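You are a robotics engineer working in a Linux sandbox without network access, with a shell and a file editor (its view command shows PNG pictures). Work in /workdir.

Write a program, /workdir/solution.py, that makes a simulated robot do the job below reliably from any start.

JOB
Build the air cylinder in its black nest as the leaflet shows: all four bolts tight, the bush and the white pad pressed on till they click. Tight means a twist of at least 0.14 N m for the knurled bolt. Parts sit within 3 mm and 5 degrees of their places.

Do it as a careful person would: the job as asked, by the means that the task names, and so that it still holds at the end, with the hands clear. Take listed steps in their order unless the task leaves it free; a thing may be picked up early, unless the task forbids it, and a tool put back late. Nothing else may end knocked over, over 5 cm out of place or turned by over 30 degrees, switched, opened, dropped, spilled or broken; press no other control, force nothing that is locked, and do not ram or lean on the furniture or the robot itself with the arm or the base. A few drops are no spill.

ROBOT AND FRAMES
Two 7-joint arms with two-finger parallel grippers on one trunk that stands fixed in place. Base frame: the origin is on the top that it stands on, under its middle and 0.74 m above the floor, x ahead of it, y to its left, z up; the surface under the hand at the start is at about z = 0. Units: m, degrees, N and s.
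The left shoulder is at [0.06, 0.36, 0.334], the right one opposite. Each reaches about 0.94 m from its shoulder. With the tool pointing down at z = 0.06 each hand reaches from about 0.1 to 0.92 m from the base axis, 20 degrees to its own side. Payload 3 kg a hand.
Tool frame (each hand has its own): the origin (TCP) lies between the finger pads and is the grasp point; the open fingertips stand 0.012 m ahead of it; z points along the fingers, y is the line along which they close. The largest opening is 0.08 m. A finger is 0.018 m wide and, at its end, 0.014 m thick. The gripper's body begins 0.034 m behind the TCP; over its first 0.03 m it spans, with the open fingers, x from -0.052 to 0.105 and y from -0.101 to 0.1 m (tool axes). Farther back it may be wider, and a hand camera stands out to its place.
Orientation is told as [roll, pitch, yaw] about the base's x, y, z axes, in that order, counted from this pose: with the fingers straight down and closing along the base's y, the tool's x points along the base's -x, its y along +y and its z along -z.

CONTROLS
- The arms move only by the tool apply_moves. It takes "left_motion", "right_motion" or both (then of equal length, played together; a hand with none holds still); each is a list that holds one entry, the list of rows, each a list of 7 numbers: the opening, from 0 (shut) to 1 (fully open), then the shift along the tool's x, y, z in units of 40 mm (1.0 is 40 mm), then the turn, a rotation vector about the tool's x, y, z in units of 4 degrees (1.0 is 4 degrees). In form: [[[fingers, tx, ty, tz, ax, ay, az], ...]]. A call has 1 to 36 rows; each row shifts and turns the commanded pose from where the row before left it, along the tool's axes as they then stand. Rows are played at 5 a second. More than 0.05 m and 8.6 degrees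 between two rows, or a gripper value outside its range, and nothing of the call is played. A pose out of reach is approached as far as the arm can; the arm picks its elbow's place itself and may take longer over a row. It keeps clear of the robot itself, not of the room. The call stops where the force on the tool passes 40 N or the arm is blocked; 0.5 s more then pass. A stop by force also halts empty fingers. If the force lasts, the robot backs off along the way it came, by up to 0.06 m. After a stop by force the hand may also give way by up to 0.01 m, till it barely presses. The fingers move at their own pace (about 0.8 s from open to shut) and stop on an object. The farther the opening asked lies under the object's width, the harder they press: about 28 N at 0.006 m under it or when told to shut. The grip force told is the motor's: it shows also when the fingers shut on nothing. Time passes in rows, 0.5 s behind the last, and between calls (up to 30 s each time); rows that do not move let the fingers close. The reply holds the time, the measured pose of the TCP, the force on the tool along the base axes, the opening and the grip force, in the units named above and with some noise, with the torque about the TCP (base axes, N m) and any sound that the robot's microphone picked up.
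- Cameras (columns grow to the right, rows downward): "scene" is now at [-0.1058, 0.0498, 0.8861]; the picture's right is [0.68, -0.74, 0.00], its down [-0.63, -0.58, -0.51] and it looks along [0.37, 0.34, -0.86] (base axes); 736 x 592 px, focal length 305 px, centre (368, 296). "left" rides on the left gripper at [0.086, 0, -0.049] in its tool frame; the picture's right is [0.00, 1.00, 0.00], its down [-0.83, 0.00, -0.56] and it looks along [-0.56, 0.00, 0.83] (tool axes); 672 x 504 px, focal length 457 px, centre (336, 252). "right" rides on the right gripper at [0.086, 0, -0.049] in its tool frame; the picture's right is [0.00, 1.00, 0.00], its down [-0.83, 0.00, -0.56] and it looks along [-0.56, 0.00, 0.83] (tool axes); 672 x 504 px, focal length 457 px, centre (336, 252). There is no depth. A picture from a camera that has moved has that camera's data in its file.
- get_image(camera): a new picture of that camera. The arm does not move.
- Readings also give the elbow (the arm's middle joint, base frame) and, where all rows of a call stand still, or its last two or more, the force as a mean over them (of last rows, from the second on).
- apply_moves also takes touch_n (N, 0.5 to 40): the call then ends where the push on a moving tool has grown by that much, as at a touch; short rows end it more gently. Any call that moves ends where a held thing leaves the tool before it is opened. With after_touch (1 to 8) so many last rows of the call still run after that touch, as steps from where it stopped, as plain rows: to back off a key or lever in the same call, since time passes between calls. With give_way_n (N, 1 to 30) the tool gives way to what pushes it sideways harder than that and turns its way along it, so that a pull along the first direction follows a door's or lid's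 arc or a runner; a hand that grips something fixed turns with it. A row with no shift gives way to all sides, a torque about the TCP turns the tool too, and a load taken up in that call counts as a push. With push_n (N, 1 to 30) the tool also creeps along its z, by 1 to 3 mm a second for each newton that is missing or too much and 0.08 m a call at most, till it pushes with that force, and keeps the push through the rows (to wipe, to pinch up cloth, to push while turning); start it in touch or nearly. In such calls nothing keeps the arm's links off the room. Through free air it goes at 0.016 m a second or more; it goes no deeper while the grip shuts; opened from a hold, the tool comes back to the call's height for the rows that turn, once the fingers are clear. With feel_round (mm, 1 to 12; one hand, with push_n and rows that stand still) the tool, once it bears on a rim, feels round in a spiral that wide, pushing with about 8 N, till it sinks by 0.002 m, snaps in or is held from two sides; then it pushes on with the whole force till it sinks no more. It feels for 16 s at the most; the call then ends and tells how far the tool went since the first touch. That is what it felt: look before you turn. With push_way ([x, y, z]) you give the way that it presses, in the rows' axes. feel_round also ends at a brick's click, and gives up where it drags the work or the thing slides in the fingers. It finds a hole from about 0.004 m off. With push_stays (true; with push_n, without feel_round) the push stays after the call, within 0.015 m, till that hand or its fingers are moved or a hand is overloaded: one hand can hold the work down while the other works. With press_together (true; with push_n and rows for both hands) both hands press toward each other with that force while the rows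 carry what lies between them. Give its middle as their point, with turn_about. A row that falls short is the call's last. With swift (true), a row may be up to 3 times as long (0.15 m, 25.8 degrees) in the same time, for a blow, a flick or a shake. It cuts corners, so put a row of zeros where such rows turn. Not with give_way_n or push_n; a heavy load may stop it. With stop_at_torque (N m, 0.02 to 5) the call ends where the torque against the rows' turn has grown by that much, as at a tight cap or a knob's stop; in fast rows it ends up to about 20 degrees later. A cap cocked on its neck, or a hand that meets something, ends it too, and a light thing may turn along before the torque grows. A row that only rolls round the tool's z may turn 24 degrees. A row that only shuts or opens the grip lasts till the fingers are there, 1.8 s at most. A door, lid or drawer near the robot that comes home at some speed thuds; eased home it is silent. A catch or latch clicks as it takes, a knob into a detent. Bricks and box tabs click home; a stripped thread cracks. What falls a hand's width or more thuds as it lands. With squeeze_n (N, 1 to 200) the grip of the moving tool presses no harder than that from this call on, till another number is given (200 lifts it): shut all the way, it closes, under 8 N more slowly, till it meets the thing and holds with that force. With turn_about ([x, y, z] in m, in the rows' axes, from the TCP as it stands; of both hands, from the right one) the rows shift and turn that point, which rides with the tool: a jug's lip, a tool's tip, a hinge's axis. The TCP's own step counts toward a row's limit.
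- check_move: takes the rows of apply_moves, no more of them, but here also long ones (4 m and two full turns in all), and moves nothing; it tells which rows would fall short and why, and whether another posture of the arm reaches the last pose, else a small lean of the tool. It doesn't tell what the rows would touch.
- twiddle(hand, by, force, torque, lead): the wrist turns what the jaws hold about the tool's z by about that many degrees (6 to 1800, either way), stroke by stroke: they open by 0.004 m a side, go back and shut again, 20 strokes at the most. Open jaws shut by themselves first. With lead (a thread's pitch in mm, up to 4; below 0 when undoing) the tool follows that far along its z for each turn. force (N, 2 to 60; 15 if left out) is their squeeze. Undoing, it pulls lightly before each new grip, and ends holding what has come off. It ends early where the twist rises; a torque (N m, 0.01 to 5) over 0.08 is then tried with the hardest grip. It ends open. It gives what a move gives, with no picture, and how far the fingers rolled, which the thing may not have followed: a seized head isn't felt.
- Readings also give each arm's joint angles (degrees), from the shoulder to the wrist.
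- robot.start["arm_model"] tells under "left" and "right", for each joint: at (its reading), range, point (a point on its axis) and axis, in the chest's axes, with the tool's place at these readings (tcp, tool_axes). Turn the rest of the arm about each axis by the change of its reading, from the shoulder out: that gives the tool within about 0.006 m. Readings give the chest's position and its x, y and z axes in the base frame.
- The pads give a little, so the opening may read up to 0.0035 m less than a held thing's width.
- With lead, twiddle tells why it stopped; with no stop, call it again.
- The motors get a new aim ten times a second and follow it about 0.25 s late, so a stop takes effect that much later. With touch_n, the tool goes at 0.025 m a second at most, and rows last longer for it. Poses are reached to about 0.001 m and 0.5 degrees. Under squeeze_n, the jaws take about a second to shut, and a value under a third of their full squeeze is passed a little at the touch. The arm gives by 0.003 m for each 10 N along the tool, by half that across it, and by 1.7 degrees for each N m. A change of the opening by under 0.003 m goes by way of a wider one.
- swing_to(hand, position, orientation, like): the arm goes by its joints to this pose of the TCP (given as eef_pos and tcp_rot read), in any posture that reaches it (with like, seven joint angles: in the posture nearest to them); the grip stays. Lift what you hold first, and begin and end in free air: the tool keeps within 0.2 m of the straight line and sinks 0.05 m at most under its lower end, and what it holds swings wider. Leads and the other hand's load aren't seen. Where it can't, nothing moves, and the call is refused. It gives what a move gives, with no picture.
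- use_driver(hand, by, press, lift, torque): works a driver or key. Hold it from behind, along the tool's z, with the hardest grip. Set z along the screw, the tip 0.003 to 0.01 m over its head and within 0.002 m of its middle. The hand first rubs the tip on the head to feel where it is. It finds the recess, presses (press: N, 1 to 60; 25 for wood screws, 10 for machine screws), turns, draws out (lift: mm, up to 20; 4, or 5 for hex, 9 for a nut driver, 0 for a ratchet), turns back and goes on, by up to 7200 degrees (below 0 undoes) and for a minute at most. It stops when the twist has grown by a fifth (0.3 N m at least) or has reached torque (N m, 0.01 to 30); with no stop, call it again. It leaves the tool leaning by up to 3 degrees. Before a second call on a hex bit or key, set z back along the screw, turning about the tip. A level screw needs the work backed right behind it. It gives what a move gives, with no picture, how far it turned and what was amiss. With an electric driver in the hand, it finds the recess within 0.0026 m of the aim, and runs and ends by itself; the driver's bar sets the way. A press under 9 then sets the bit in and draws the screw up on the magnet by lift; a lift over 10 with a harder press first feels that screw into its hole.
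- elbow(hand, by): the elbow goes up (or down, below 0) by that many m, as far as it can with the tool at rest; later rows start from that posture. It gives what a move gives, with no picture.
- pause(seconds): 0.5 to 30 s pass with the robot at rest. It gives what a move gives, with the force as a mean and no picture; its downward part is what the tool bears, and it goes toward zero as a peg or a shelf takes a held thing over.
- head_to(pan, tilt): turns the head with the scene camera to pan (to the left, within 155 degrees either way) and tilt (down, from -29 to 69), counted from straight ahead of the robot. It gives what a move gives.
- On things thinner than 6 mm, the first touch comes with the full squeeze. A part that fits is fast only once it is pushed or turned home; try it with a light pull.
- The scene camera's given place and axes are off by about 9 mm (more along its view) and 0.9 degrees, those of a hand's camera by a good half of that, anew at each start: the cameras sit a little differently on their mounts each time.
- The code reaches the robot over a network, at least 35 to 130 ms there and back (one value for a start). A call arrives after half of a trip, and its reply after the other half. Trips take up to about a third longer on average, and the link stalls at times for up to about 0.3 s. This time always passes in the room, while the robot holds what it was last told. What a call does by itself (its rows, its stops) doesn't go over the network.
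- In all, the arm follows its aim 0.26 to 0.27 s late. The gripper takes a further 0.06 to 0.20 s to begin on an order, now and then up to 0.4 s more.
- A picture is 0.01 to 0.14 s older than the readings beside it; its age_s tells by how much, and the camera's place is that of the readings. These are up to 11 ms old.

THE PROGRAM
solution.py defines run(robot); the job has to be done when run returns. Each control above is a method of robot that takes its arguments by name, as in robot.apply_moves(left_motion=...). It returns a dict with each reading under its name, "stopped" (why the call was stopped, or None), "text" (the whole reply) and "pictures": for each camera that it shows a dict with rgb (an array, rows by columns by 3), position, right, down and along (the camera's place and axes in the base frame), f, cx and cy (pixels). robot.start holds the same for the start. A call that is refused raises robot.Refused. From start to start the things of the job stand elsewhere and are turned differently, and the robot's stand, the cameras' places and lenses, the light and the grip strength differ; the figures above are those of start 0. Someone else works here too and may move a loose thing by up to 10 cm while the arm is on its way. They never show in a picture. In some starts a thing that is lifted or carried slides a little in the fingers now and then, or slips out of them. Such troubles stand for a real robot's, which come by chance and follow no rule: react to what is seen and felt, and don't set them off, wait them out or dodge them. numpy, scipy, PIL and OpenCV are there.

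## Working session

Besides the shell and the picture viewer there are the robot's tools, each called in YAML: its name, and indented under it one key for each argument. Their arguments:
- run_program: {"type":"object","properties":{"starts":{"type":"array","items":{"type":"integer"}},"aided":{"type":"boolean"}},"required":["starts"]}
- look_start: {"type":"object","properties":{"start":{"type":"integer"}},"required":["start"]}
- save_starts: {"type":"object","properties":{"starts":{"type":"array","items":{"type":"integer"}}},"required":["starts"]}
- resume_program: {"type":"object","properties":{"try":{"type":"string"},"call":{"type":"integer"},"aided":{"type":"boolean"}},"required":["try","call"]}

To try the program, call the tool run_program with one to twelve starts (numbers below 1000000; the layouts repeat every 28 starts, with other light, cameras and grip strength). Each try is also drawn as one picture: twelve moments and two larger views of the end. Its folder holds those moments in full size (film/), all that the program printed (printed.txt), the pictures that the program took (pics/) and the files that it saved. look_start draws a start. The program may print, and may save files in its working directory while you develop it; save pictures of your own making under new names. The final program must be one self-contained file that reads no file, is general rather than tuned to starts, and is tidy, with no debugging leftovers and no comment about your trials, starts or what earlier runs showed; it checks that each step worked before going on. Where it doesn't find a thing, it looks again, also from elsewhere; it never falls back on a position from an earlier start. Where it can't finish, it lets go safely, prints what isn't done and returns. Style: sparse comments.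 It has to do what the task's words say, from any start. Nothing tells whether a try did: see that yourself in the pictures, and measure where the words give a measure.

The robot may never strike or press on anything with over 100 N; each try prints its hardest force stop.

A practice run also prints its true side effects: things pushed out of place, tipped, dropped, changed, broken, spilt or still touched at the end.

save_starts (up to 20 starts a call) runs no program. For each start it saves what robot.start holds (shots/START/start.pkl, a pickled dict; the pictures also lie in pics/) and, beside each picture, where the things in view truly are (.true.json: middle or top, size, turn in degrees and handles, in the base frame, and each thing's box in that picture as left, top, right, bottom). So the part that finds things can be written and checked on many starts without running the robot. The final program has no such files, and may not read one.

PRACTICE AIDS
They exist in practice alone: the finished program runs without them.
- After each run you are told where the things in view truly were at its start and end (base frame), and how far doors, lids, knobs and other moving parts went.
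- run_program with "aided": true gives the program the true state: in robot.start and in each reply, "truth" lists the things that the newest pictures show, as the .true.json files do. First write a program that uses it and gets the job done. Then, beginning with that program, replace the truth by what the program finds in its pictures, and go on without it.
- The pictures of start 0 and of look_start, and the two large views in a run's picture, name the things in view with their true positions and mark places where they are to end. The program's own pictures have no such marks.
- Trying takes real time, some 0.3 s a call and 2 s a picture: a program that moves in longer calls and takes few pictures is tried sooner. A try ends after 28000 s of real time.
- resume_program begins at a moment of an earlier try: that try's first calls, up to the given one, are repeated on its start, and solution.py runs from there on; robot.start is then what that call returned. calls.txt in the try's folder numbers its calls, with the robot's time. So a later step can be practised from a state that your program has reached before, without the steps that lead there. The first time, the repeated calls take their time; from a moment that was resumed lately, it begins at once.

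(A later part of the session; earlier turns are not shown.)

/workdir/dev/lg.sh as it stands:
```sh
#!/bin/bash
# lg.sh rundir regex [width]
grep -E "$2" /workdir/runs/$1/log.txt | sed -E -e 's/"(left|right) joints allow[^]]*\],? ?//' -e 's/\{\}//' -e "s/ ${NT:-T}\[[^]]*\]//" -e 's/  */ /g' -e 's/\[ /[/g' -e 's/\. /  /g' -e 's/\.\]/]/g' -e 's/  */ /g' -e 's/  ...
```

run_program:
  starts: [226,224,228,225,230,246,239,241,242,244,245,249]
  aided: true

```text
start 226: the program ran to its end; ended at 1222 s after 875 calls; force stops 1, the hardest at 40 N; side effects: none; picture: runs/029_start226/film.png
truly, at the start (base frame, m): rear head middle [0.195, 0.287, 0.012], turned 168.0 degrees; cushion ring middle [0.296, 0.318, 0.005], turned 153.0 degrees; cylinder barrel middle [0.415, 0.682, 0.035], turned 105.0 degrees; return spring middle [0.455, 0.5, 0.02], turned 10.0 degrees; wiper ring middle [0.264, 0.22, 0.005], turned -3.0 degrees; guide bush middle [0.421, 0.403, 0.011], turned -36.0 degrees; clamp pad middle [0.339, 0.568, 0.011], turned 46.0 degrees; knurled bolt middle [0.391, 0.34, 0.067], turned 114.0 degrees; knurled bolt middle [0.41, 0.298, 0.067], turned 114.0 degrees; knurled bolt middle [0.428, 0.257, 0.067], turned 114.0 degrees; knurled bolt middle [0.448, 0.216, 0.067], turned 114.0 degrees; leaflet middle [0.584, -0.21, 0.133], turned -90.0 degrees; leaflet middle [0.598, 0.494, 0.133], turned -90.0 degrees; spark guard middle [0.36, 0.093, 0.029], turned -86.0 degrees; bolt block middle [0.419, 0.278, 0.028], turned -66.0 degrees; end stop middle [0.3, 0.075, 0.018], turned 90.0 degrees
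truly, at the end (base frame, m): rear head middle [0.322, 0.465, 0.02], turned -90.0 degrees; cylinder barrel middle [0.33, 0.465, 0.061], turned 122.0 degrees; front head middle [0.33, 0.466, 0.101], turned -180.0 degrees; wiper ring middle [0.33, 0.466, 0.126], turned 66.0 degrees; guide bush middle [0.33, 0.466, 0.111], turned -28.0 degrees; clamp pad middle [0.329, 0.466, 0.143], turned 23.0 degrees; knurled bolt middle [0.308, 0.487, 0.085], turned 137.0 degrees; knurled bolt middle [0.351, 0.444, 0.085], turned 150.0 degrees; knurled bolt middle [0.351, 0.487, 0.085], turned -177.0 degrees; knurled bolt middle [0.308, 0.444, 0.085], turned 151.0 degrees
test drop barrel
test drop wiper ring
the wiper ring is no longer where it was

start 224: the program ran to its end; ended at 1718 s after 1219 calls; force stops 0; side effects: none; picture: runs/029_start224/film.png
truly, at the start (base frame, m): cushion ring middle [0.421, 0.61, 0.005], turned 142.0 degrees; cylinder barrel middle [0.265, 0.58, 0.035], turned 174.0 degrees; piston middle [0.357, 0.616, 0.056], turned -27.0 degrees; return spring middle [0.358, 0.563, 0.02], turned -76.0 degrees; wiper ring middle [0.192, 0.304, 0.005], turned -6.0 degrees; guide bush middle [0.433, 0.4, 0.011], turned -18.0 degrees; clamp pad middle [0.269, 0.267, 0.011], turned -99.0 degrees; knurled bolt middle [0.358, 0.328, 0.067], turned 103.0 degrees; knurled bolt middle [0.368, 0.283, 0.067], turned 103.0 degrees; knurled bolt middle [0.378, 0.239, 0.067], turned 103.0 degrees; knurled bolt middle [0.389, 0.195, 0.067], turned 103.0 degrees; leaflet middle [0.587, 0.552, 0.133], turned -91.0 degrees; spark guard middle [0.36, 0.093, 0.029], turned -86.0 degrees; bolt block middle [0.373, 0.261, 0.028], turned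 -77.0 degrees; end stop middle [0.3, 0.075, 0.018], turned 90.0 degrees; leaflet middle [0.584, -0.21, 0.133], turned -90.0 degrees
truly, at the end (base frame, m): rear head middle [0.323, 0.465, 0.02], turned -90.0 degrees; cylinder barrel middle [0.33, 0.465, 0.061], turned 158.0 degrees; return spring middle [0.421, 0.625, 0.01], turned -59.0 degrees; front head middle [0.33, 0.465, 0.101], turned 0.0 degrees; wiper ring middle [0.331, 0.465, 0.126], turned -94.0 degrees; guide bush middle [0.33, 0.465, 0.111], turned -4.0 degrees; clamp pad middle [0.331, 0.465, 0.143], turned 149.0 degrees; knurled bolt middle [0.309, 0.444, 0.085], turned 132.0 degrees; knurled bolt middle [0.309, 0.487, 0.085], turned 99.0 degrees; knurled bolt middle [0.352, 0.444, 0.085], turned 149.0 degrees; knurled bolt middle [0.352, 0.487, 0.085], turned 163.0 degrees
test drop piston
the spring is nowhere to be seen
STEP FAILED spring the spring is nowhere to be seen
test drop bolt 2
the bolt has slid in the fingers
the bolt does not find its hole
the bolt has slid in the fingers
the bolt 4 is not seen in its place

start 228: the program ran to its end; ended at 1005 s after 672 calls; force stops 0; side effects: none; picture: runs/029_start228/film.png
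truly, at the start (base frame, m): rear head middle [0.392, 0.646, 0.012], turned 113.0 degrees; cushion ring middle [0.235, 0.346, 0.005], turned 71.0 degrees; cylinder barrel middle [0.431, 0.336, 0.035], turned 38.0 degrees; piston middle [0.408, 0.441, 0.056], turned -30.0 degrees; return spring middle [0.204, 0.219, 0.02], turned -51.0 degrees; front head middle [0.315, 0.243, 0.011], turned -129.0 degrees; wiper ring middle [0.295, 0.137, 0.005], turned -65.0 degrees; clamp pad middle [0.119, 0.175, 0.011], turned 44.0 degrees; knurled bolt middle [0.445, 0.235, 0.067], turned 86.0 degrees; knurled bolt middle [0.441, 0.189, 0.067], turned 86.0 degrees; knurled bolt middle [0.438, 0.144, 0.067], turned 86.0 degrees; knurled bolt middle [0.436, 0.099, 0.067], turned 86.0 degrees; leaflet middle [0.59, 0.393, 0.133], turned -90.0 degrees; spark guard middle [0.36, -0.007, 0.029], turned -86.0 degrees; bolt block middle [0.44, 0.166, 0.028], turned -94.0 degrees; end stop middle [0.3, -0.025, 0.018], turned 90.0 degrees
truly, at the end (base frame, m): rear head middle [0.322, 0.365, 0.02], turned -90.0 degrees; cylinder barrel middle [0.329, 0.365, 0.061], turned -163.0 degrees; piston middle [0.329, 0.365, 0.088], turned -22.0 degrees; return spring middle [0.232, 0.335, 0.01], turned 11.0 degrees; front head middle [0.491, 0.317, 0.03], turned 35.0 degrees; wiper ring middle [0.295, 0.137, 0.005], turned -65.0 degrees; clamp pad middle [0.119, 0.175, 0.011], turned 44.0 degrees; knurled bolt middle [0.445, 0.235, 0.067], turned 86.0 degrees; knurled bolt middle [0.441, 0.189, 0.067], turned 86.0 degrees; knurled bolt middle [0.438, 0.144, 0.067], turned 86.0 degrees; knurled bolt middle [0.436, 0.099, 0.067], turned 86.0 degrees
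the spring is no longer where it was
test drop spring
the spring is nowhere to be seen
STEP FAILED spring the spring is nowhere to be seen
test drop front head
the front head is nowhere to be seen
STEP FAILED front head the front head is nowhere to be seen
Not done, as the front head is nowhere to be seen: front head, bush, bolt 1, bolt 2, bolt 3, bolt 4, wiper ring, pad

start 225: the program ran to its end; ended at 1704 s after 1154 calls; force stops 0; side effects: none; picture: runs/029_start225/film.png
truly, at the start (base frame, m): rear head middle [0.236, 0.728, 0.012], turned -114.0 degrees; cylinder barrel middle [0.253, 0.377, 0.035], turned 100.0 degrees; piston middle [0.409, 0.472, 0.056], turned 145.0 degrees; return spring middle [0.467, 0.5, 0.02], turned 68.0 degrees; front head middle [0.339, 0.606, 0.011], turned -167.0 degrees; guide bush middle [0.48, 0.188, 0.011], turned -4.0 degrees; clamp pad middle [0.312, 0.35, 0.011], turned 23.0 degrees; knurled bolt middle [0.366, 0.352, 0.067], turned 99.0 degrees; knurled bolt middle [0.373, 0.306, 0.067], turned 99.0 degrees; knurled bolt middle [0.381, 0.262, 0.067], turned 99.0 degrees; knurled bolt middle [0.389, 0.217, 0.067], turned 99.0 degrees; leaflet middle [0.584, -0.21, 0.133], turned -90.0 degrees; spark guard middle [0.36, 0.093, 0.029], turned -86.0 degrees; bolt block middle [0.377, 0.284, 0.028], turned -81.0 degrees; end stop middle [0.3, 0.075, 0.018], turned 90.0 degrees; leaflet middle [0.594, 0.505, 0.133], turned -90.0 degrees
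truly, at the end (base frame, m): rear head middle [0.322, 0.465, 0.02], turned -90.0 degrees; cylinder barrel middle [0.33, 0.465, 0.061], turned 55.0 degrees; piston middle [0.33, 0.465, 0.088], turned 139.0 degrees; front head middle [0.33, 0.465, 0.101], turned -180.0 degrees; wiper ring middle [0.33, 0.465, 0.126], turned 51.0 degrees; guide bush middle [0.33, 0.465, 0.111], turned -20.0 degrees; clamp pad middle [0.33, 0.465, 0.143], turned 83.0 degrees; knurled bolt middle [0.351, 0.444, 0.085], turned 109.0 degrees; knurled bolt middle [0.308, 0.486, 0.085], turned 122.0 degrees; knurled bolt middle [0.308, 0.443, 0.085], turned 123.0 degrees; knurled bolt middle [0.351, 0.487, 0.085], turned 163.0 degrees
test drop rear head
the front head has left the fingers
test drop bush

start 230: the program ran to its end; ended at 1776 s after 1213 calls; force stops 2, the hardest at 58 N; side effects: none; picture: runs/029_start230/film.png
truly, at the start (base frame, m): piston middle [0.436, 0.529, 0.056], turned -96.0 degrees; front head middle [0.395, 0.281, 0.011], turned 120.0 degrees; wiper ring middle [0.339, 0.495, 0.005], turned -155.0 degrees; guide bush middle [0.156, 0.255, 0.011], turned 120.0 degrees; clamp pad middle [0.255, 0.293, 0.011], turned -124.0 degrees; knurled bolt middle [0.311, 0.237, 0.067], turned 52.0 degrees; knurled bolt middle [0.283, 0.201, 0.067], turned 52.0 degrees; knurled bolt middle [0.255, 0.165, 0.067], turned 52.0 degrees; knurled bolt middle [0.228, 0.129, 0.067], turned 52.0 degrees; spark guard middle [0.36, -0.007, 0.029], turned -86.0 degrees; end stop middle [0.3, -0.025, 0.018], turned 90.0 degrees; leaflet middle [0.587, 0.397, 0.133], turned -91.0 degrees; bolt block middle [0.269, 0.183, 0.028], turned -128.0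 degrees; probe cradle middle [0.215, 0.024, 0.012], turned -87.0 degrees; leaflet middle [0.584, -0.31, 0.133], turned -90.0 degrees; probe cradle middle [0.215, -0.036, 0.012], turned -92.0 degrees
truly, at the end (base frame, m): rear head middle [0.322, 0.365, 0.02], turned -90.0 degrees; cylinder barrel middle [0.33, 0.365, 0.061], turned 87.0 degrees; piston middle [0.33, 0.365, 0.088], turned -118.0 degrees; front head middle [0.33, 0.365, 0.101], turned 90.0 degrees; wiper ring middle [0.33, 0.365, 0.126], turned -165.0 degrees; guide bush middle [0.33, 0.365, 0.111], turned 171.0 degrees; clamp pad middle [0.33, 0.365, 0.143], turned 48.0 degrees; knurled bolt middle [0.295, 0.461, 0.01], turned 19.0 degrees; knurled bolt middle [0.309, 0.343, 0.085], turned -134.0 degrees; knurled bolt middle [0.352, 0.386, 0.085], turned -108.0 degrees; knurled bolt middle [0.352, 0.343, 0.085], turned 60.0 degrees
test drop cushion ring
the fingers did not get the cushion ring
test drop bolt 3
the bolt has slid in the fingers
the bolt has slid in the fingers
the bolt has slid in the fingers
the bolt has slid in the fingers
the bolt 4 is not seen in its place
the bolt has slid in the fingers

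start 246: the program ran to its end; ended at 1592 s after 1060 calls; force stops 0; side effects: none; picture: runs/029_start246/film.png
truly, at the start (base frame, m): rear head middle [0.439, 0.434, 0.012], turned -32.0 degrees; cushion ring middle [0.401, 0.729, 0.005], turned 179.0 degrees; return spring middle [0.398, 0.599, 0.02], turned 154.0 degrees; front head middle [0.308, 0.625, 0.011], turned -125.0 degrees; wiper ring middle [0.322, 0.292, 0.005], turned 11.0 degrees; guide bush middle [0.351, 0.369, 0.011], turned 13.0 degrees; clamp pad middle [0.393, 0.536, 0.011], turned 27.0 degrees; knurled bolt middle [0.407, 0.319, 0.067], turned 100.0 degrees; knurled bolt middle [0.414, 0.273, 0.067], turned 100.0 degrees; knurled bolt middle [0.422, 0.229, 0.067], turned 100.0 degrees; knurled bolt middle [0.432, 0.185, 0.067], turned 100.0 degrees; spark guard middle [0.36, 0.093, 0.029], turned -86.0 degrees; leaflet middle [0.594, 0.505, 0.133], turned -90.0 degrees; leaflet middle [0.584, -0.21, 0.133], turned -90.0 degrees; end stop middle [0.3, 0.075, 0.018], turned 90.0 degrees; bolt block middle [0.418, 0.251, 0.028], turned -80.0 degrees
truly, at the end (base frame, m): rear head middle [0.322, 0.465, 0.02], turned -89.0 degrees; cylinder barrel middle [0.33, 0.465, 0.061], turned -78.0 degrees; front head middle [0.33, 0.465, 0.101], turned -179.0 degrees; wiper ring middle [0.33, 0.465, 0.126], turned 60.0 degrees; guide bush middle [0.33, 0.465, 0.111], turned 63.0 degrees; clamp pad middle [0.33, 0.465, 0.143], turned -113.0 degrees; knurled bolt middle [0.352, 0.444, 0.085], turned 123.0 degrees; knurled bolt middle [0.309, 0.443, 0.085], turned 131.0 degrees; knurled bolt middle [0.351, 0.487, 0.085], turned 169.0 degrees; knurled bolt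 middle [0.308, 0.486, 0.085], turned 152.0 degrees
the piston has left the fingers
the piston does not go in
test drop magnet ring
the spring is no longer where it was
the bush has left the fingers
test drop pad

start 239: the program ran to its end; ended at 1284 s after 859 calls; force stops 1, the hardest at 40 N; side effects: none; picture: runs/029_start239/film.png
truly, at the start (base frame, m): rear head middle [0.44, 0.39, 0.012], turned -107.0 degrees; cushion ring middle [0.336, 0.559, 0.005], turned -158.0 degrees; cylinder barrel middle [0.241, 0.258, 0.035], turned -52.0 degrees; piston middle [0.393, 0.594, 0.056], turned -109.0 degrees; front head middle [0.262, 0.583, 0.011], turned 177.0 degrees; guide bush middle [0.54, 0.146, 0.011], turned -90.0 degrees; clamp pad middle [0.248, 0.183, 0.011], turned 59.0 degrees; knurled bolt middle [0.443, 0.267, 0.067], turned 90.0 degrees; knurled bolt middle [0.443, 0.221, 0.067], turned 90.0 degrees; knurled bolt middle [0.443, 0.176, 0.067], turned 90.0 degrees; knurled bolt middle [0.445, 0.13, 0.067], turned 90.0 degrees; bolt block middle [0.443, 0.198, 0.028], turned -90.0 degrees; leaflet middle [0.597, 0.405, 0.133], turned -90.0 degrees; spark guard middle [0.36, -0.007, 0.029], turned -86.0 degrees; end stop middle [0.3, -0.025, 0.018], turned 90.0 degrees; probe cradle middle [0.215, 0.024, 0.012], turned -87.0 degrees
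truly, at the end (base frame, m): rear head middle [0.323, 0.365, 0.02], turned -90.0 degrees; cylinder barrel middle [0.33, 0.364, 0.061], turned 79.0 degrees; piston middle [0.33, 0.364, 0.088], turned -61.0 degrees; front head middle [0.33, 0.365, 0.101], turned 180.0 degrees; wiper ring middle [0.33, 0.365, 0.126], turned -109.0 degrees; guide bush middle [0.33, 0.365, 0.111], turned -114.0 degrees; clamp pad middle [0.33, 0.365, 0.143], turned 78.0 degrees; knurled bolt middle [0.352, 0.343, 0.085], turned 168.0 degrees; knurled bolt middle [0.309, 0.343, 0.085], turned 75.0 degrees; knurled bolt middle [0.402, 0.306, 0.006], turned 14.0 degrees; knurled bolt middle [0.352, 0.386, 0.085], turned -59.0 degrees
test drop barrel
the spring has slid in the fingers
the front head has left the fingers
the bolt has left the fingers
no arm gets at the bolt
no arm gets at the bolt
no arm gets at the bolt
STEP FAILED bolt 4 no arm gets at the bolt

start 241: the program ran to its end; ended at 1760 s after 1224 calls; force stops 0; side effects: none; picture: runs/029_start241/film.png
truly, at the start (base frame, m): rear head middle [0.257, 0.528, 0.012], turned -141.0 degrees; cylinder barrel middle [0.24, 0.181, 0.035], turned 31.0 degrees; piston middle [0.23, 0.294, 0.056], turned 161.0 degrees; magnet ring middle [0.364, 0.374, 0.005], turned -76.0 degrees; front head middle [0.129, 0.174, 0.011], turned 79.0 degrees; guide bush middle [0.229, 0.085, 0.011], turned 135.0 degrees; clamp pad middle [0.232, 0.24, 0.011], turned -43.0 degrees; knurled bolt middle [0.428, 0.252, 0.067], turned 76.0 degrees; knurled bolt middle [0.416, 0.207, 0.067], turned 76.0 degrees; knurled bolt middle [0.405, 0.163, 0.067], turned 76.0 degrees; knurled bolt middle [0.395, 0.119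, 0.067], turned 76.0 degrees; leaflet middle [0.581, 0.281, 0.133], turned -92.0 degrees; bolt block middle [0.41, 0.185, 0.028], turned -104.0 degrees; spark guard middle [0.36, -0.107, 0.029], turned -86.0 degrees; end stop middle [0.3, -0.125, 0.018], turned 90.0 degrees
truly, at the end (base frame, m): rear head middle [0.323, 0.265, 0.02], turned -90.0 degrees; cylinder barrel middle [0.33, 0.266, 0.061], turned -33.0 degrees; front head middle [0.33, 0.266, 0.101], turned 0.0 degrees; wiper ring middle [0.33, 0.266, 0.126], turned -146.0 degrees; guide bush middle [0.33, 0.266, 0.111], turned 74.0 degrees; clamp pad middle [0.33, 0.266, 0.143], turned 81.0 degrees; knurled bolt middle [0.309, 0.287, 0.085], turned -155.0 degrees; knurled bolt middle [0.352, 0.244, 0.085], turned 77.0 degrees; knurled bolt middle [0.352, 0.287, 0.085], turned 42.0 degrees; knurled bolt middle [0.309, 0.244, 0.085], turned 72.0 degrees
test drop piston
the bolt has left the fingers
the piston is no longer where it was
the piston is no longer where it was
the bolt is no longer where it was
the bolt 4 is not seen in its place
the wiper ring has left the fingers
test drop pad

start 242: the program ran to its end; ended at 1605 s after 1100 calls; force stops 0; side effects: none; picture: runs/029_start242/film.png
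truly, at the start (base frame, m): rear head middle [0.405, 0.521, 0.012], turned 68.0 degrees; cylinder barrel middle [0.231, 0.208, 0.035], turned -137.0 degrees; piston middle [0.434, 0.262, 0.056], turned 178.0 degrees; magnet ring middle [0.291, 0.415, 0.005], turned 130.0 degrees; return spring middle [0.323, 0.519, 0.02], turned -166.0 degrees; front head middle [0.143, 0.212, 0.011], turned -66.0 degrees; wiper ring middle [0.2, 0.035, 0.005], turned 33.0 degrees; guide bush middle [0.198, 0.111, 0.011], turned 80.0 degrees; clamp pad middle [0.535, 0.049, 0.011], turned 164.0 degrees; knurled bolt middle [0.348, 0.174, 0.067], turned 83.0 degrees; knurled bolt middle [0.342, 0.128, 0.067], turned 83.0 degrees; knurled bolt middle [0.336, 0.083, 0.067], turned 83.0 degrees; knurled bolt middle [0.332, 0.038, 0.067], turned 83.0 degrees; leaflet middle [0.579, 0.357, 0.133], turned -86.0 degrees; bolt block middle [0.339, 0.106, 0.028], turned -97.0 degrees; spark guard middle [0.36, -0.057, 0.029], turned -86.0 degrees
truly, at the end (base frame, m): rear head middle [0.323, 0.315, 0.02], turned -90.0 degrees; cylinder barrel middle [0.331, 0.315, 0.061], turned -146.0 degrees; return spring middle [0.472, 0.249, 0.01], turned 5.0 degrees; front head middle [0.331, 0.315, 0.101], turned 0.0 degrees; clamp pad middle [0.331, 0.315, 0.143], turned -151.0 degrees; knurled bolt middle [0.352, 0.294, 0.085], turned -53.0 degrees; knurled bolt middle [0.309, 0.293, 0.085], turned -120.0 degrees; knurled bolt middle [0.352, 0.337, 0.085], turned 67.0 degrees; knurled bolt middle [0.309, 0.336, 0.085], turned -6.0 degrees
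test drop spring
the spring is no longer where it was
the spring is nowhere to be seen
STEP FAILED spring the spring is nowhere to be seen
test drop wiper ring
the wiper ring is nowhere to be seen
STEP FAILED wiper ring the wiper ring is nowhere to be seen

start 244: the program ran to its end; ended at 1385 s after 898 calls; force stops 0; side effects: none; picture: runs/029_start244/film.png
truly, at the start (base frame, m): rear head middle [0.362, 0.61, 0.012], turned -67.0 degrees; cushion ring middle [0.282, 0.323, 0.005], turned 174.0 degrees; piston middle [0.403, 0.702, 0.056], turned -103.0 degrees; magnet ring middle [0.451, 0.381, 0.005], turned 178.0 degrees; return spring middle [0.42, 0.531, 0.02], turned 93.0 degrees; clamp pad middle [0.434, 0.455, 0.011], turned -21.0 degrees; knurled bolt middle [0.4, 0.359, 0.067], turned 90.0 degrees; knurled bolt middle [0.4, 0.313, 0.067], turned 90.0 degrees; knurled bolt middle [0.4, 0.268, 0.067], turned 90.0 degrees; knurled bolt middle [0.401, 0.222, 0.067], turned 90.0 degrees; leaflet middle [0.592, 0.507, 0.133], turned -89.0 degrees; leaflet middle [0.584, -0.21, 0.133], turned -90.0 degrees; bolt block middle [0.4, 0.29, 0.028], turned -90.0 degrees; spark guard middle [0.36, 0.093, 0.029], turned -86.0 degrees
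truly, at the end (base frame, m): rear head middle [0.323, 0.465, 0.02], turned -90.0 degrees; cylinder barrel middle [0.33, 0.465, 0.061], turned -27.0 degrees; front head middle [0.33, 0.465, 0.101], turned -180.0 degrees; wiper ring middle [0.33, 0.465, 0.126], turned -77.0 degrees; guide bush middle [0.33, 0.465, 0.111], turned 74.0 degrees; clamp pad middle [0.33, 0.465, 0.143], turned -170.0 degrees; knurled bolt middle [0.352, 0.443, 0.085], turned 106.0 degrees; knurled bolt middle [0.309, 0.486, 0.085], turned -103.0 degrees; knurled bolt middle [0.309, 0.443, 0.085], turned 112.0 degrees; knurled bolt middle [0.352, 0.486, 0.085], turned 172.0 degrees
test drop front head
test drop bolt 4
the bolt 4 is not seen in its place
the pad is no longer where it was

start 245: the program ran to its end; ended at 1179 s after 824 calls; force stops 0; side effects: none; picture: runs/029_start245/film.png
truly, at the start (base frame, m): rear head middle [0.185, 0.549, 0.012], turned -65.0 degrees; cushion ring middle [0.245, 0.399, 0.005], turned 171.0 degrees; cylinder barrel middle [0.482, 0.219, 0.035], turned -104.0 degrees; piston middle [0.215, 0.687, 0.056], turned -137.0 degrees; magnet ring middle [0.306, 0.628, 0.005], turned -8.0 degrees; return spring middle [0.36, 0.615, 0.02], turned 58.0 degrees; front head middle [0.438, 0.566, 0.011], turned -170.0 degrees; wiper ring middle [0.225, 0.465, 0.005], turned -90.0 degrees; guide bush middle [0.296, 0.312, 0.011], turned -83.0 degrees; clamp pad middle [0.274, 0.206, 0.011], turned 169.0 degrees; knurled bolt middle [0.407, 0.343, 0.067], turned 85.0 degrees; knurled bolt middle [0.402, 0.297, 0.067], turned 85.0 degrees; knurled bolt middle [0.398, 0.252, 0.067], turned 85.0 degrees; knurled bolt middle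 [0.394, 0.207, 0.067], turned 85.0 degrees; leaflet middle [0.584, -0.21, 0.133], turned -90.0 degrees; spark guard middle [0.36, 0.093, 0.029], turned -86.0 degrees
truly, at the end (base frame, m): rear head middle [0.322, 0.465, 0.02], turned -90.0 degrees; cylinder barrel middle [0.33, 0.466, 0.061], turned -21.0 degrees; piston middle [0.33, 0.466, 0.088], turned -84.0 degrees; front head middle [0.33, 0.465, 0.101], turned 180.0 degrees; wiper ring middle [0.33, 0.466, 0.126], turned 134.0 degrees; guide bush middle [0.33, 0.465, 0.111], turned -29.0 degrees; clamp pad middle [0.33, 0.466, 0.143], turned 34.0 degrees; knurled bolt middle [0.309, 0.487, 0.085], turned 115.0 degrees; knurled bolt middle [0.352, 0.444, 0.085], turned 100.0 degrees; knurled bolt middle [0.309, 0.444, 0.085], turned -65.0 degrees; knurled bolt middle [0.352, 0.487, 0.085], turned 174.0 degrees
test drop cushion ring
test drop bush

start 249: the program ran to its end; ended at 1070 s after 746 calls; force stops 0; side effects: none; picture: runs/029_start249/film.png
truly, at the start (base frame, m): rear head middle [0.218, 0.401, 0.012], turned 175.0 degrees; cushion ring middle [0.438, 0.355, 0.005], turned 147.0 degrees; cylinder barrel middle [0.402, 0.166, 0.035], turned 88.0 degrees; piston middle [0.245, 0.251, 0.056], turned 180.0 degrees; magnet ring middle [0.35, 0.516, 0.005], turned 55.0 degrees; return spring middle [0.286, 0.51, 0.02], turned 148.0 degrees; front head middle [0.187, 0.139, 0.011], turned 177.0 degrees; wiper ring middle [0.465, 0.074, 0.005], turned 62.0 degrees; guide bush middle [0.386, 0.328, 0.011], turned -62.0 degrees; clamp pad middle [0.525, 0.023, 0.011], turned 49.0 degrees; knurled bolt middle [0.325, 0.099, 0.067], turned 124.0 degrees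; knurled bolt middle [0.35, 0.06, 0.067], turned 124.0 degrees; knurled bolt middle [0.376, 0.023, 0.067], turned 124.0 degrees; knurled bolt middle [0.402, -0.014, 0.067], turned 124.0 degrees; bolt block middle [0.363, 0.042, 0.028], turned -56.0 degrees; spark guard middle [0.36, -0.107, 0.029], turned -86.0 degrees
truly, at the end (base frame, m): rear head middle [0.322, 0.265, 0.02], turned -90.0 degrees; cylinder barrel middle [0.33, 0.266, 0.061], turned -77.0 degrees; piston middle [0.33, 0.265, 0.088], turned 147.0 degrees; magnet ring middle [0.041, 0.188, 0.005], turned 61.0 degrees; return spring middle [0.329, 0.266, 0.066], turned 150.0 degrees; front head middle [0.33, 0.266, 0.101], turned -180.0 degrees; guide bush middle [0.33, 0.266, 0.111], turned -172.0 degrees; clamp pad middle [0.33, 0.265, 0.143], turned 68.0 degrees; knurled bolt middle [0.308, 0.244, 0.085], turned 27.0 degrees; knurled bolt middle [0.351, 0.244, 0.085], turned 154.0 degrees; knurled bolt middle [0.351, 0.287, 0.085], turned -10.0 degrees; knurled bolt middle [0.308, 0.287, 0.085], turned 178.0 degrees
test drop rear head
test drop magnet ring
```

```bash
cd /workdir; for r in 224 228 242 249 230 239; do echo == $r; dev/lg.sh 029_start$r "SEARCHED|TEST DROP|STEP FAILED" 330; done
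```

```text
== 224
TEST DROP mid piston [344 541 130.1] yaw 0.1 lean [-0.2 -0.1]
>> SEARCHED piston [333.6 548.1 16.8] yaw 84.4 lean [5.5 56.7] tilt 96 middle [339.1 603.5 11] from [343.8 540.8 186.1] TRUE [339 603 11] z[-0.014, 0.036] yaw 15.0 tilt 96 [228, 231, 236]
>> SEARCHED spring [455.1 687.1 11] yaw 75.0 lean [14.9 55.3] tilt 90 middle [460 705.4 11] from [358.3 563.4 19] TRUE [460 706 10] z[-0.003, 0.024] yaw -15.0 tilt 90 [240, 243, 247, 254, 260, 264]
>> SEARCHED piston [153.3 644.9 0] yaw -0.0 tilt 0 middle [153.3 644.9 56] from [160 645.1 56] TRUE [153 645 56] z[0.0, 0.112] yaw 31.0 tilt 0 [303, 306, 315]
>> SEARCHED None None from [410.2 619.1 11] TRUE [421 625 10] z[-0.003, 0.024] yaw -59.0 tilt 90 [449, 454, 458, 464, 469, 473, 477, 482, 486, 491, 496, 500, 504, 507, 516, 526, 530, 534, 537, 540, 544, 551, 556, 560, 565, 570, 573, 576, 580, 584, 588, 592, 603, 609, 622, 630, 644, 649, 652, 657, 671]
STEP FAILED spring the spring is nowhere to be seen
TEST DROP mid bolt [338.3 364 155] yaw 67.5 lean [0.1 -0]
>> SEARCHED bolt [341.2 364.4 2.9] yaw -156.5 lean [-52.4 -22.9] tilt 87 middle [285.3 340.1 6.3] from [338.4 364 216] TRUE [285 340 6] z[-0.009, 0.021] yaw 113.0 tilt 87 [840, 844, 848]
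>> SEARCHED bolt [309.1 486.9 24] yaw 0.1 tilt 0 middle [309.1 486.9 85] from [308.8 486.9 85] TRUE [309 487 85] z[0.024, 0.146] yaw 99.0 tilt 0 [1088, 1094, 1098]
== 228
>> SEARCHED spring [138.2 254 0] yaw -0.0 tilt 0 middle [138.2 254 19] from [204.3 219.5 19] TRUE [138 254 20] z[0.0, 0.04] yaw -45.0 tilt 0 [327, 331, 337]
TEST DROP mid spring [233.4 309.1 154.3] yaw -172.3 lean [0 -0.1]
>> SEARCHED None None from [233.4 309.1 173.3] TRUE [232 335 10] z[0.0, 0.021] yaw 11.0 tilt 90 [364, 368, 372, 377, 381, 387, 393, 396, 401, 408, 412, 417, 431, 435, 440, 446, 451, 455, 460, 464, 468, 473, 478, 483, 487, 492, 498, 503, 507, 512, 515, 519]
STEP FAILED spring the spring is nowhere to be seen
TEST DROP work front head [346.6 355.1 188.6] yaw 109.8 lean [0.2 0.2]
>> SEARCHED None None from [346.6 355.1 199.6] TRUE [491 317 30] z[0.0, 0.06] yaw 35.0 tilt 53 [555, 560, 564, 567, 571, 575, 578, 582, 586, 590, 593, 598, 611, 616, 620, 624, 628, 632, 635, 639, 645, 649, 653, 659, 663, 668]
STEP FAILED front head the front head is nowhere to be seen
== 242
TEST DROP work spring [347.7 305.6 189.5] yaw -32.9 lean [-0 -0]
>> SEARCHED spring [473.6 228.9 11] yaw 94.4 lean [-4.4 57.1] tilt 90 middle [472.2 247.8 11] from [347.7 305.6 208.5] TRUE [472 249 10] z[-0.003, 0.024] yaw 5.0 tilt 90 [365, 369, 374, 378, 382, 386]
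>> SEARCHED spring [470.3 270 11] yaw -86.1 lean [3.9 -57.2] tilt 90 middle [471.6 251.1 11] from [472.2 247.8 11] TRUE [472 249 10] z[-0.003, 0.024] yaw 5.0 tilt 90 [408, 412, 416, 420, 424, 428]
>> SEARCHED spring [473.1 229.7 11] yaw 94.1 lean [-4.1 57.1] tilt 90 middle [471.8 248.6 11] from [471.9 251.8 11] TRUE [472 249 10] z[-0.003, 0.024] yaw 5.0 tilt 90 [472, 477, 481, 485, 489, 493]
>> SEARCHED None None from [471.8 249.1 11] TRUE [472 249 10] z[-0.003, 0.024] yaw 5.0 tilt 90 [544, 549, 554, 557, 561, 565, 568, 572, 576, 580, 584, 588, 594, 599, 613, 619, 623, 627, 633, 638, 642, 646, 650, 655, 660, 664]
STEP FAILED spring the spring is nowhere to be seen
TEST DROP work wiper ring [313.9 313.4 190.1] yaw 20.0 lean [0.1 0]
>> SEARCHED None None from [313.9 313.4 194.6] TRUE [57 366 10] z[-0.003, 0.023] yaw 176.0 tilt 90 [929, 934, 938, 941, 944, 948, 952, 956, 962, 968, 973, 986, 989, 993, 997, 1001, 1005, 1012, 1026, 1030, 1033, 1038, 1046]
STEP FAILED wiper ring the wiper ring is nowhere to be seen
== 249
TEST DROP work rear head [340.1 293.3 63.2] yaw 19.8 lean [-0 0.1]
>> SEARCHED rear head [340.2 293.3 17.6] yaw 19.6 tilt 0 middle [340.2 293.3 29.6] from [340.1 293.4 75.2] TRUE [333 291 30] z[0.018, 0.042] yaw -70.0 tilt 0 [91, 96, 100, 104, 109, 113, 117, 121, 127, 134, 138, 154, 158, 162, 166]
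TEST DROP work magnet ring [313.1 264 189.3] yaw -24.8 lean [-0 -0.2]
>> SEARCHED magnet ring [330.7 265.6 46] yaw 0.2 tilt 0 middle [330.7 265.6 50.6] from [313.1 264 193.9] TRUE [41 188 5] z[0.0, 0.009] yaw 61.0 tilt 180 [359, 364, 368, 371, 374, 379, 382, 387, 391]
== 230
TEST DROP mid cushion ring [269.2 413.4 98.2] yaw -74.7 lean [0.2 0.1]
>> SEARCHED cushion ring [267.4 412.7 0] yaw -0.0 tilt 0 middle [267.4 412.7 5] from [269.2 413.4 103.2] TRUE [267 413 5] z[0.0, 0.01] yaw 149.0 tilt 0 [145, 150, 154]
>> SEARCHED cushion ring [266.8 419.8 0] yaw -0.0 tilt 0 middle [266.8 419.8 5] from [266.9 413.5 5] TRUE [267 420 5] z[0.0, 0.01] yaw 129.0 tilt 0 [185, 191, 207]
TEST DROP work bolt [368.3 332.9 190.7] yaw 19.8 lean [0 0.1]
>> SEARCHED bolt [437.4 320.5 2.9] yaw 76.3 lean [13.5 55.6] tilt 87 middle [451.8 379.7 6.3] from [368.3 333.1 251.7] TRUE [452 380 6] z[-0.01, 0.023] yaw 170.0 tilt 87 [689, 693, 697]
>> SEARCHED bolt [424.7 351.3 2.9] yaw 76.7 lean [13.2 55.7] tilt 87 middle [438.8 410.5 6.3] from [402.3 466.2 6.3] TRUE [439 411 6] z[-0.008, 0.021] yaw 166.0 tilt 87 [764, 768, 773]
>> SEARCHED bolt [398.4 65.2 2.9] yaw -0.5 lean [57.2 -0.5] tilt 87 middle [459.3 64.7 6.3] from [460 65.3 6.3] TRUE [459 65 6] z[-0.01, 0.023] yaw -93.0 tilt 87 [819, 823, 827]
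>> SEARCHED bolt [399.6 66.3 2.9] yaw -1.3 lean [57.2 -1.3] tilt 87 middle [460.5 64.9 6.3] from [457.6 64.8 6.3] TRUE [460 65 6] z[-0.01, 0.022] yaw -94.0 tilt 87 [894, 898, 902]
>> SEARCHED bolt [329.5 551.4 14.6] yaw -79.3 lean [10.6 -56.3] tilt 92 middle [340.7 491.5 12.2] from [308.6 387.1 85] TRUE [341 492 12] z[-0.002, 0.026] yaw 11.0 tilt 93 [964, 970, 974, 979, 985, 989]
>> SEARCHED bolt [399.7 65.8 2.9] yaw 1.3 lean [57.2 1.3] tilt 87 middle [460.6 67.2 6.3] from [460 65.3 6.3] TRUE [461 67 6] z[-0.01, 0.022] yaw 89.0 tilt 87 [1049, 1052, 1056]
== 239
TEST DROP work barrel [347 354.9 76.8] yaw 20.0 lean [-0.2 0.1]
>> SEARCHED barrel [348.2 357.4 36.7] yaw 139.1 tilt 0 middle [348.2 357.4 71.7] from [346.9 355 111.8] TRUE [347 355 67] z[0.032, 0.102] yaw -145.0 tilt 0 [208, 213, 217, 221, 225, 229]
>> SEARCHED front head [261.3 582.3 0] yaw -3.4 tilt 0 middle [261.3 582.3 11] from [263.1 582.4 81.8] TRUE [261 582 11] z[0.0, 0.022] yaw 177.0 tilt 0 [441, 444, 456]
>> SEARCHED bolt [377 250.2 2.9] yaw 65.8 lean [23.4 52.2] tilt 87 middle [402 305.8 6.3] from [375.9 243.8 158.4] TRUE [402 306 6] z[-0.007, 0.02] yaw 14.0 tilt 87 [592, 597, 601, 605, 608, 612]
>> SEARCHED bolt [377.8 250.2 2.9] yaw 66.4 lean [22.9 52.4] tilt 87 middle [402.2 306 6.3] from [402 305.8 6.3] TRUE [402 306 6] z[-0.007, 0.02] yaw 14.0 tilt 87 [720, 724, 728, 732, 736, 740]
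>> SEARCHED bolt [377.9 250.6 2.9] yaw 66.3 lean [23 52.4] tilt 87 middle [402.3 306.4 6.3] from [402.2 306 6.3] TRUE [402 306 6] z[-0.007, 0.02] yaw 14.0 tilt 87 [745, 750, 754]
STEP FAILED bolt 4 no arm gets at the bolt
```

```bash
cd /workdir && cat dev/srch2.py; for r in 226 224 225 230 246; do echo == $r; dev/lg.sh 029_start$r "TEST POP|heard.*(pop|snap)|>> reseat" 400 | sed -E 's/stopped in row[^{]*/STOP /' | cut -c1-170; done
```

```text
# last search of a killed run
exec(open('/workdir/dev/lib.py').read())
import re, tracemalloc, resource
ims=[]
for run in sys.argv[1:]:
    V,F,L=rec(run); log=open(f'/workdir/runs/{run}/log.txt').read()
    k=int(re.findall(r'==== step (\d+)',log)[-1]); d=pickle.load(open(f'/workdir/runs/{run}/state{k}.pkl','rb')); b=d['base']
    n=int(re.search(r'\n  (\d+) ',log[log.rindex('>> search'):]).group(1)); views=[V[i] for i in V.ids if i>=n][:3]; others=[t for t in F[-1]['others']]
    c=np.mean([v.eye+v.axes[:,2]*(-v.eye[2]/v.axes[2,2]) for v in views],0)
    room=Room(b[0],b[1],tuple(Thing(*l) for l in b[2]),blocks=[x for o in others for x in o.blocks()]+ARM_FEET,clutter=np.float32(b[3]))
    tr={tuple(t['centre']):t for v in views for t in v.truth or [] if t['name'].endswith('bolt') and not any(o.kind=='bolt' and norm(o.middle-t['centre'])<.012 for o in others)}
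    for p in leaning_bolts(views,*(c[:2,None]+(-.23,.23)),room): print('   ',p.middle*1000,round(p.tilt),end='')
    tracemalloc.start(); t0=time.time(); f,con=sighting('bolt',views,c,.23,room,others,[]); 
    print(run,c*1000,f and (f.middle*1000,f.tilt,f.yaw),round(con,2),[(vec(t['centre'])*1000,t['tilt'],t['yaw']) for t in tr.values()],'peak MB',tracemalloc.get_traced_memory()[1]>>20,'rss',resource.getrusage(0).ru_maxrss>>10,round(time.time()-t0),flush=True); tracemalloc.stop()
    if f: ims+=[label(crop(v,[f],others,330,1.4),f'{run[9:]} {v.id}') for v in views]
sheet(ims,3)
== 226
 454 604s apply l o30 d[0 0 0] -> [337.2 467.1 126.8] [0.2 23.9 22.5] F[0.9 0.3 -0.6] w30.6 {heard: snap}
>> reseat bush
TEST POP 1
 866 1211s apply l touch_n: 6.0 o0 d[-8.5 -0 19.6] -> [332.7 466 156.2] [-0.1 23.3 7.4] F[-1 -0.3 1.4] w20.5 TOUCH {heard: snap}
== 224
>> reseat bush
 767 1054s apply l touch_n: 4.0 o13 d[-30.2 -0 67.8] -> [327.5 464.2 136] [0 24 20.3] F[0.2 0.1 0.5] w13.6 TOUCH {heard: snap}
>> reseat bush
TEST POP 1
 1210 1706s apply l touch_n: 6.0 o0 d[-8.3 -0.1 19] -> [333.7 466.4 156.6] [0.3 23.6 7.7] F[-0.5 -0.7 1.6] w20.8 TOUCH {heard: snap}
== 225
>> reseat bush
 864 1298s apply l touch_n: 4.0 o13 d[-30.2 -0 67.8] -> [326.1 462.6 136.1] [0 24.1 20] F[0.4 -0.1 1] w12.8 TOUCH {heard: snap}
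 1113 1652s apply r touch_n: 6.0 o0 d[-8.6 0 19.5] -> [330 462.2 155.6] [-0.2 24.1 -97.8] F[-0.2 0 0.9] w21.2 TOUCH {heard: snap}
>> reseat bush
TEST POP 2
== 230
>> reseat bush
 580 842s apply r touch_n: 4.0 o13 d[0 -0 76] -> [329.3 364.7 133.5] [0 0.1 30] F[-0.1 -1.2 0.8] w13.3 TOUCH {heard: snap}
 1190 1742s apply r touch_n: 6.0 o0 d[-2 -0 21.2] -> [330.4 365.9 154.3] [0.1 5.4 89.8] F[0.8 -0.1 1.4] w20.9 TOUCH {heard: snap}
>> reseat bush
TEST POP 2
== 246
 606 925s apply r touch_n: 6.0 o0 d[21.5 0.3 48.4] -> [332.7 464.1 127.8] [-0.4 -23.9 97.9] F[-1.2 -0.4 -0.6] w22.4 TOUCH {heard: snap}
 830 1262s apply r push_n: 10.0, feel_round: 3.0 o0 d[0 0 0] -> [329.2 464.2 139] [0 -22.5 91.4] F[2 0.6 7.8] w18.7 {the right tool went since the first touch: [-0.0011, 
>> reseat bush
 861 1304s apply l push_n: 10.0 o0 d[0 0 0] -> [331.4 465.1 128.8] [0.3 6.1 0.2] F[-2 -2 9.5] w22.7 {heard: snap}
 1032 1555s apply l touch_n: 6.0 o0 d[-8.5 0 19.7] -> [334.2 466.1 157] [-0.2 23.3 7.7] F[-0.7 -0.4 0.5] w20.4 TOUCH {heard: snap}
>> reseat bush
TEST POP 2
```

```bash
cd /workdir && ls && wc -l src/*.py && ls dev && ls runs | tail -30
```

```text
__pycache__
data
dev
log.txt
pics
rec.pkl
runs
shots
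solution.py
src
start0
    83 src/00_head.py
   117 src/10_kin.py
   139 src/20_room.py
   237 src/30_shapes.py
   287 src/40_view.py
   262 src/50_find.py
   357 src/60_plan.py
   184 src/70_arm.py
   722 src/80_job.py
  2388 total
ba0.py
base.py
cal0.py
cal2.py
calall.py
chain.py
clut.py
det.py
detsum.py
dry.py
dry2.py
e1.py
e10.py
e11.py
e12.py
e2.py
e3.py
e4.py
e5.py
e6.py
e7.py
e8.py
e9.py
hard.py
held.py
held2.py
hk.py
hook.py
kin.py
leaflet.png
lg.sh
lib.py
meas.py
mk.sh
modes.py
mont.py
plan0.py
probe.py
prof.py
ref.py
selfc.py
show.py
srch.py
srch2.py
st.sh
sub.py
turn2.py
tw.sh
why.py
027_start180
027_start181
027_start182
027_start184
027_start187
027_start192
028_start198
028_start201
028_start204
028_start206
028_start207
028_start208
028_start209
028_start210
028_start212
028_start215
028_start219
028_start222
029_start224
029_start225
029_start226
029_start228
029_start230
029_start239
029_start241
029_start242
029_start244
029_start245
029_start246
029_start249
```

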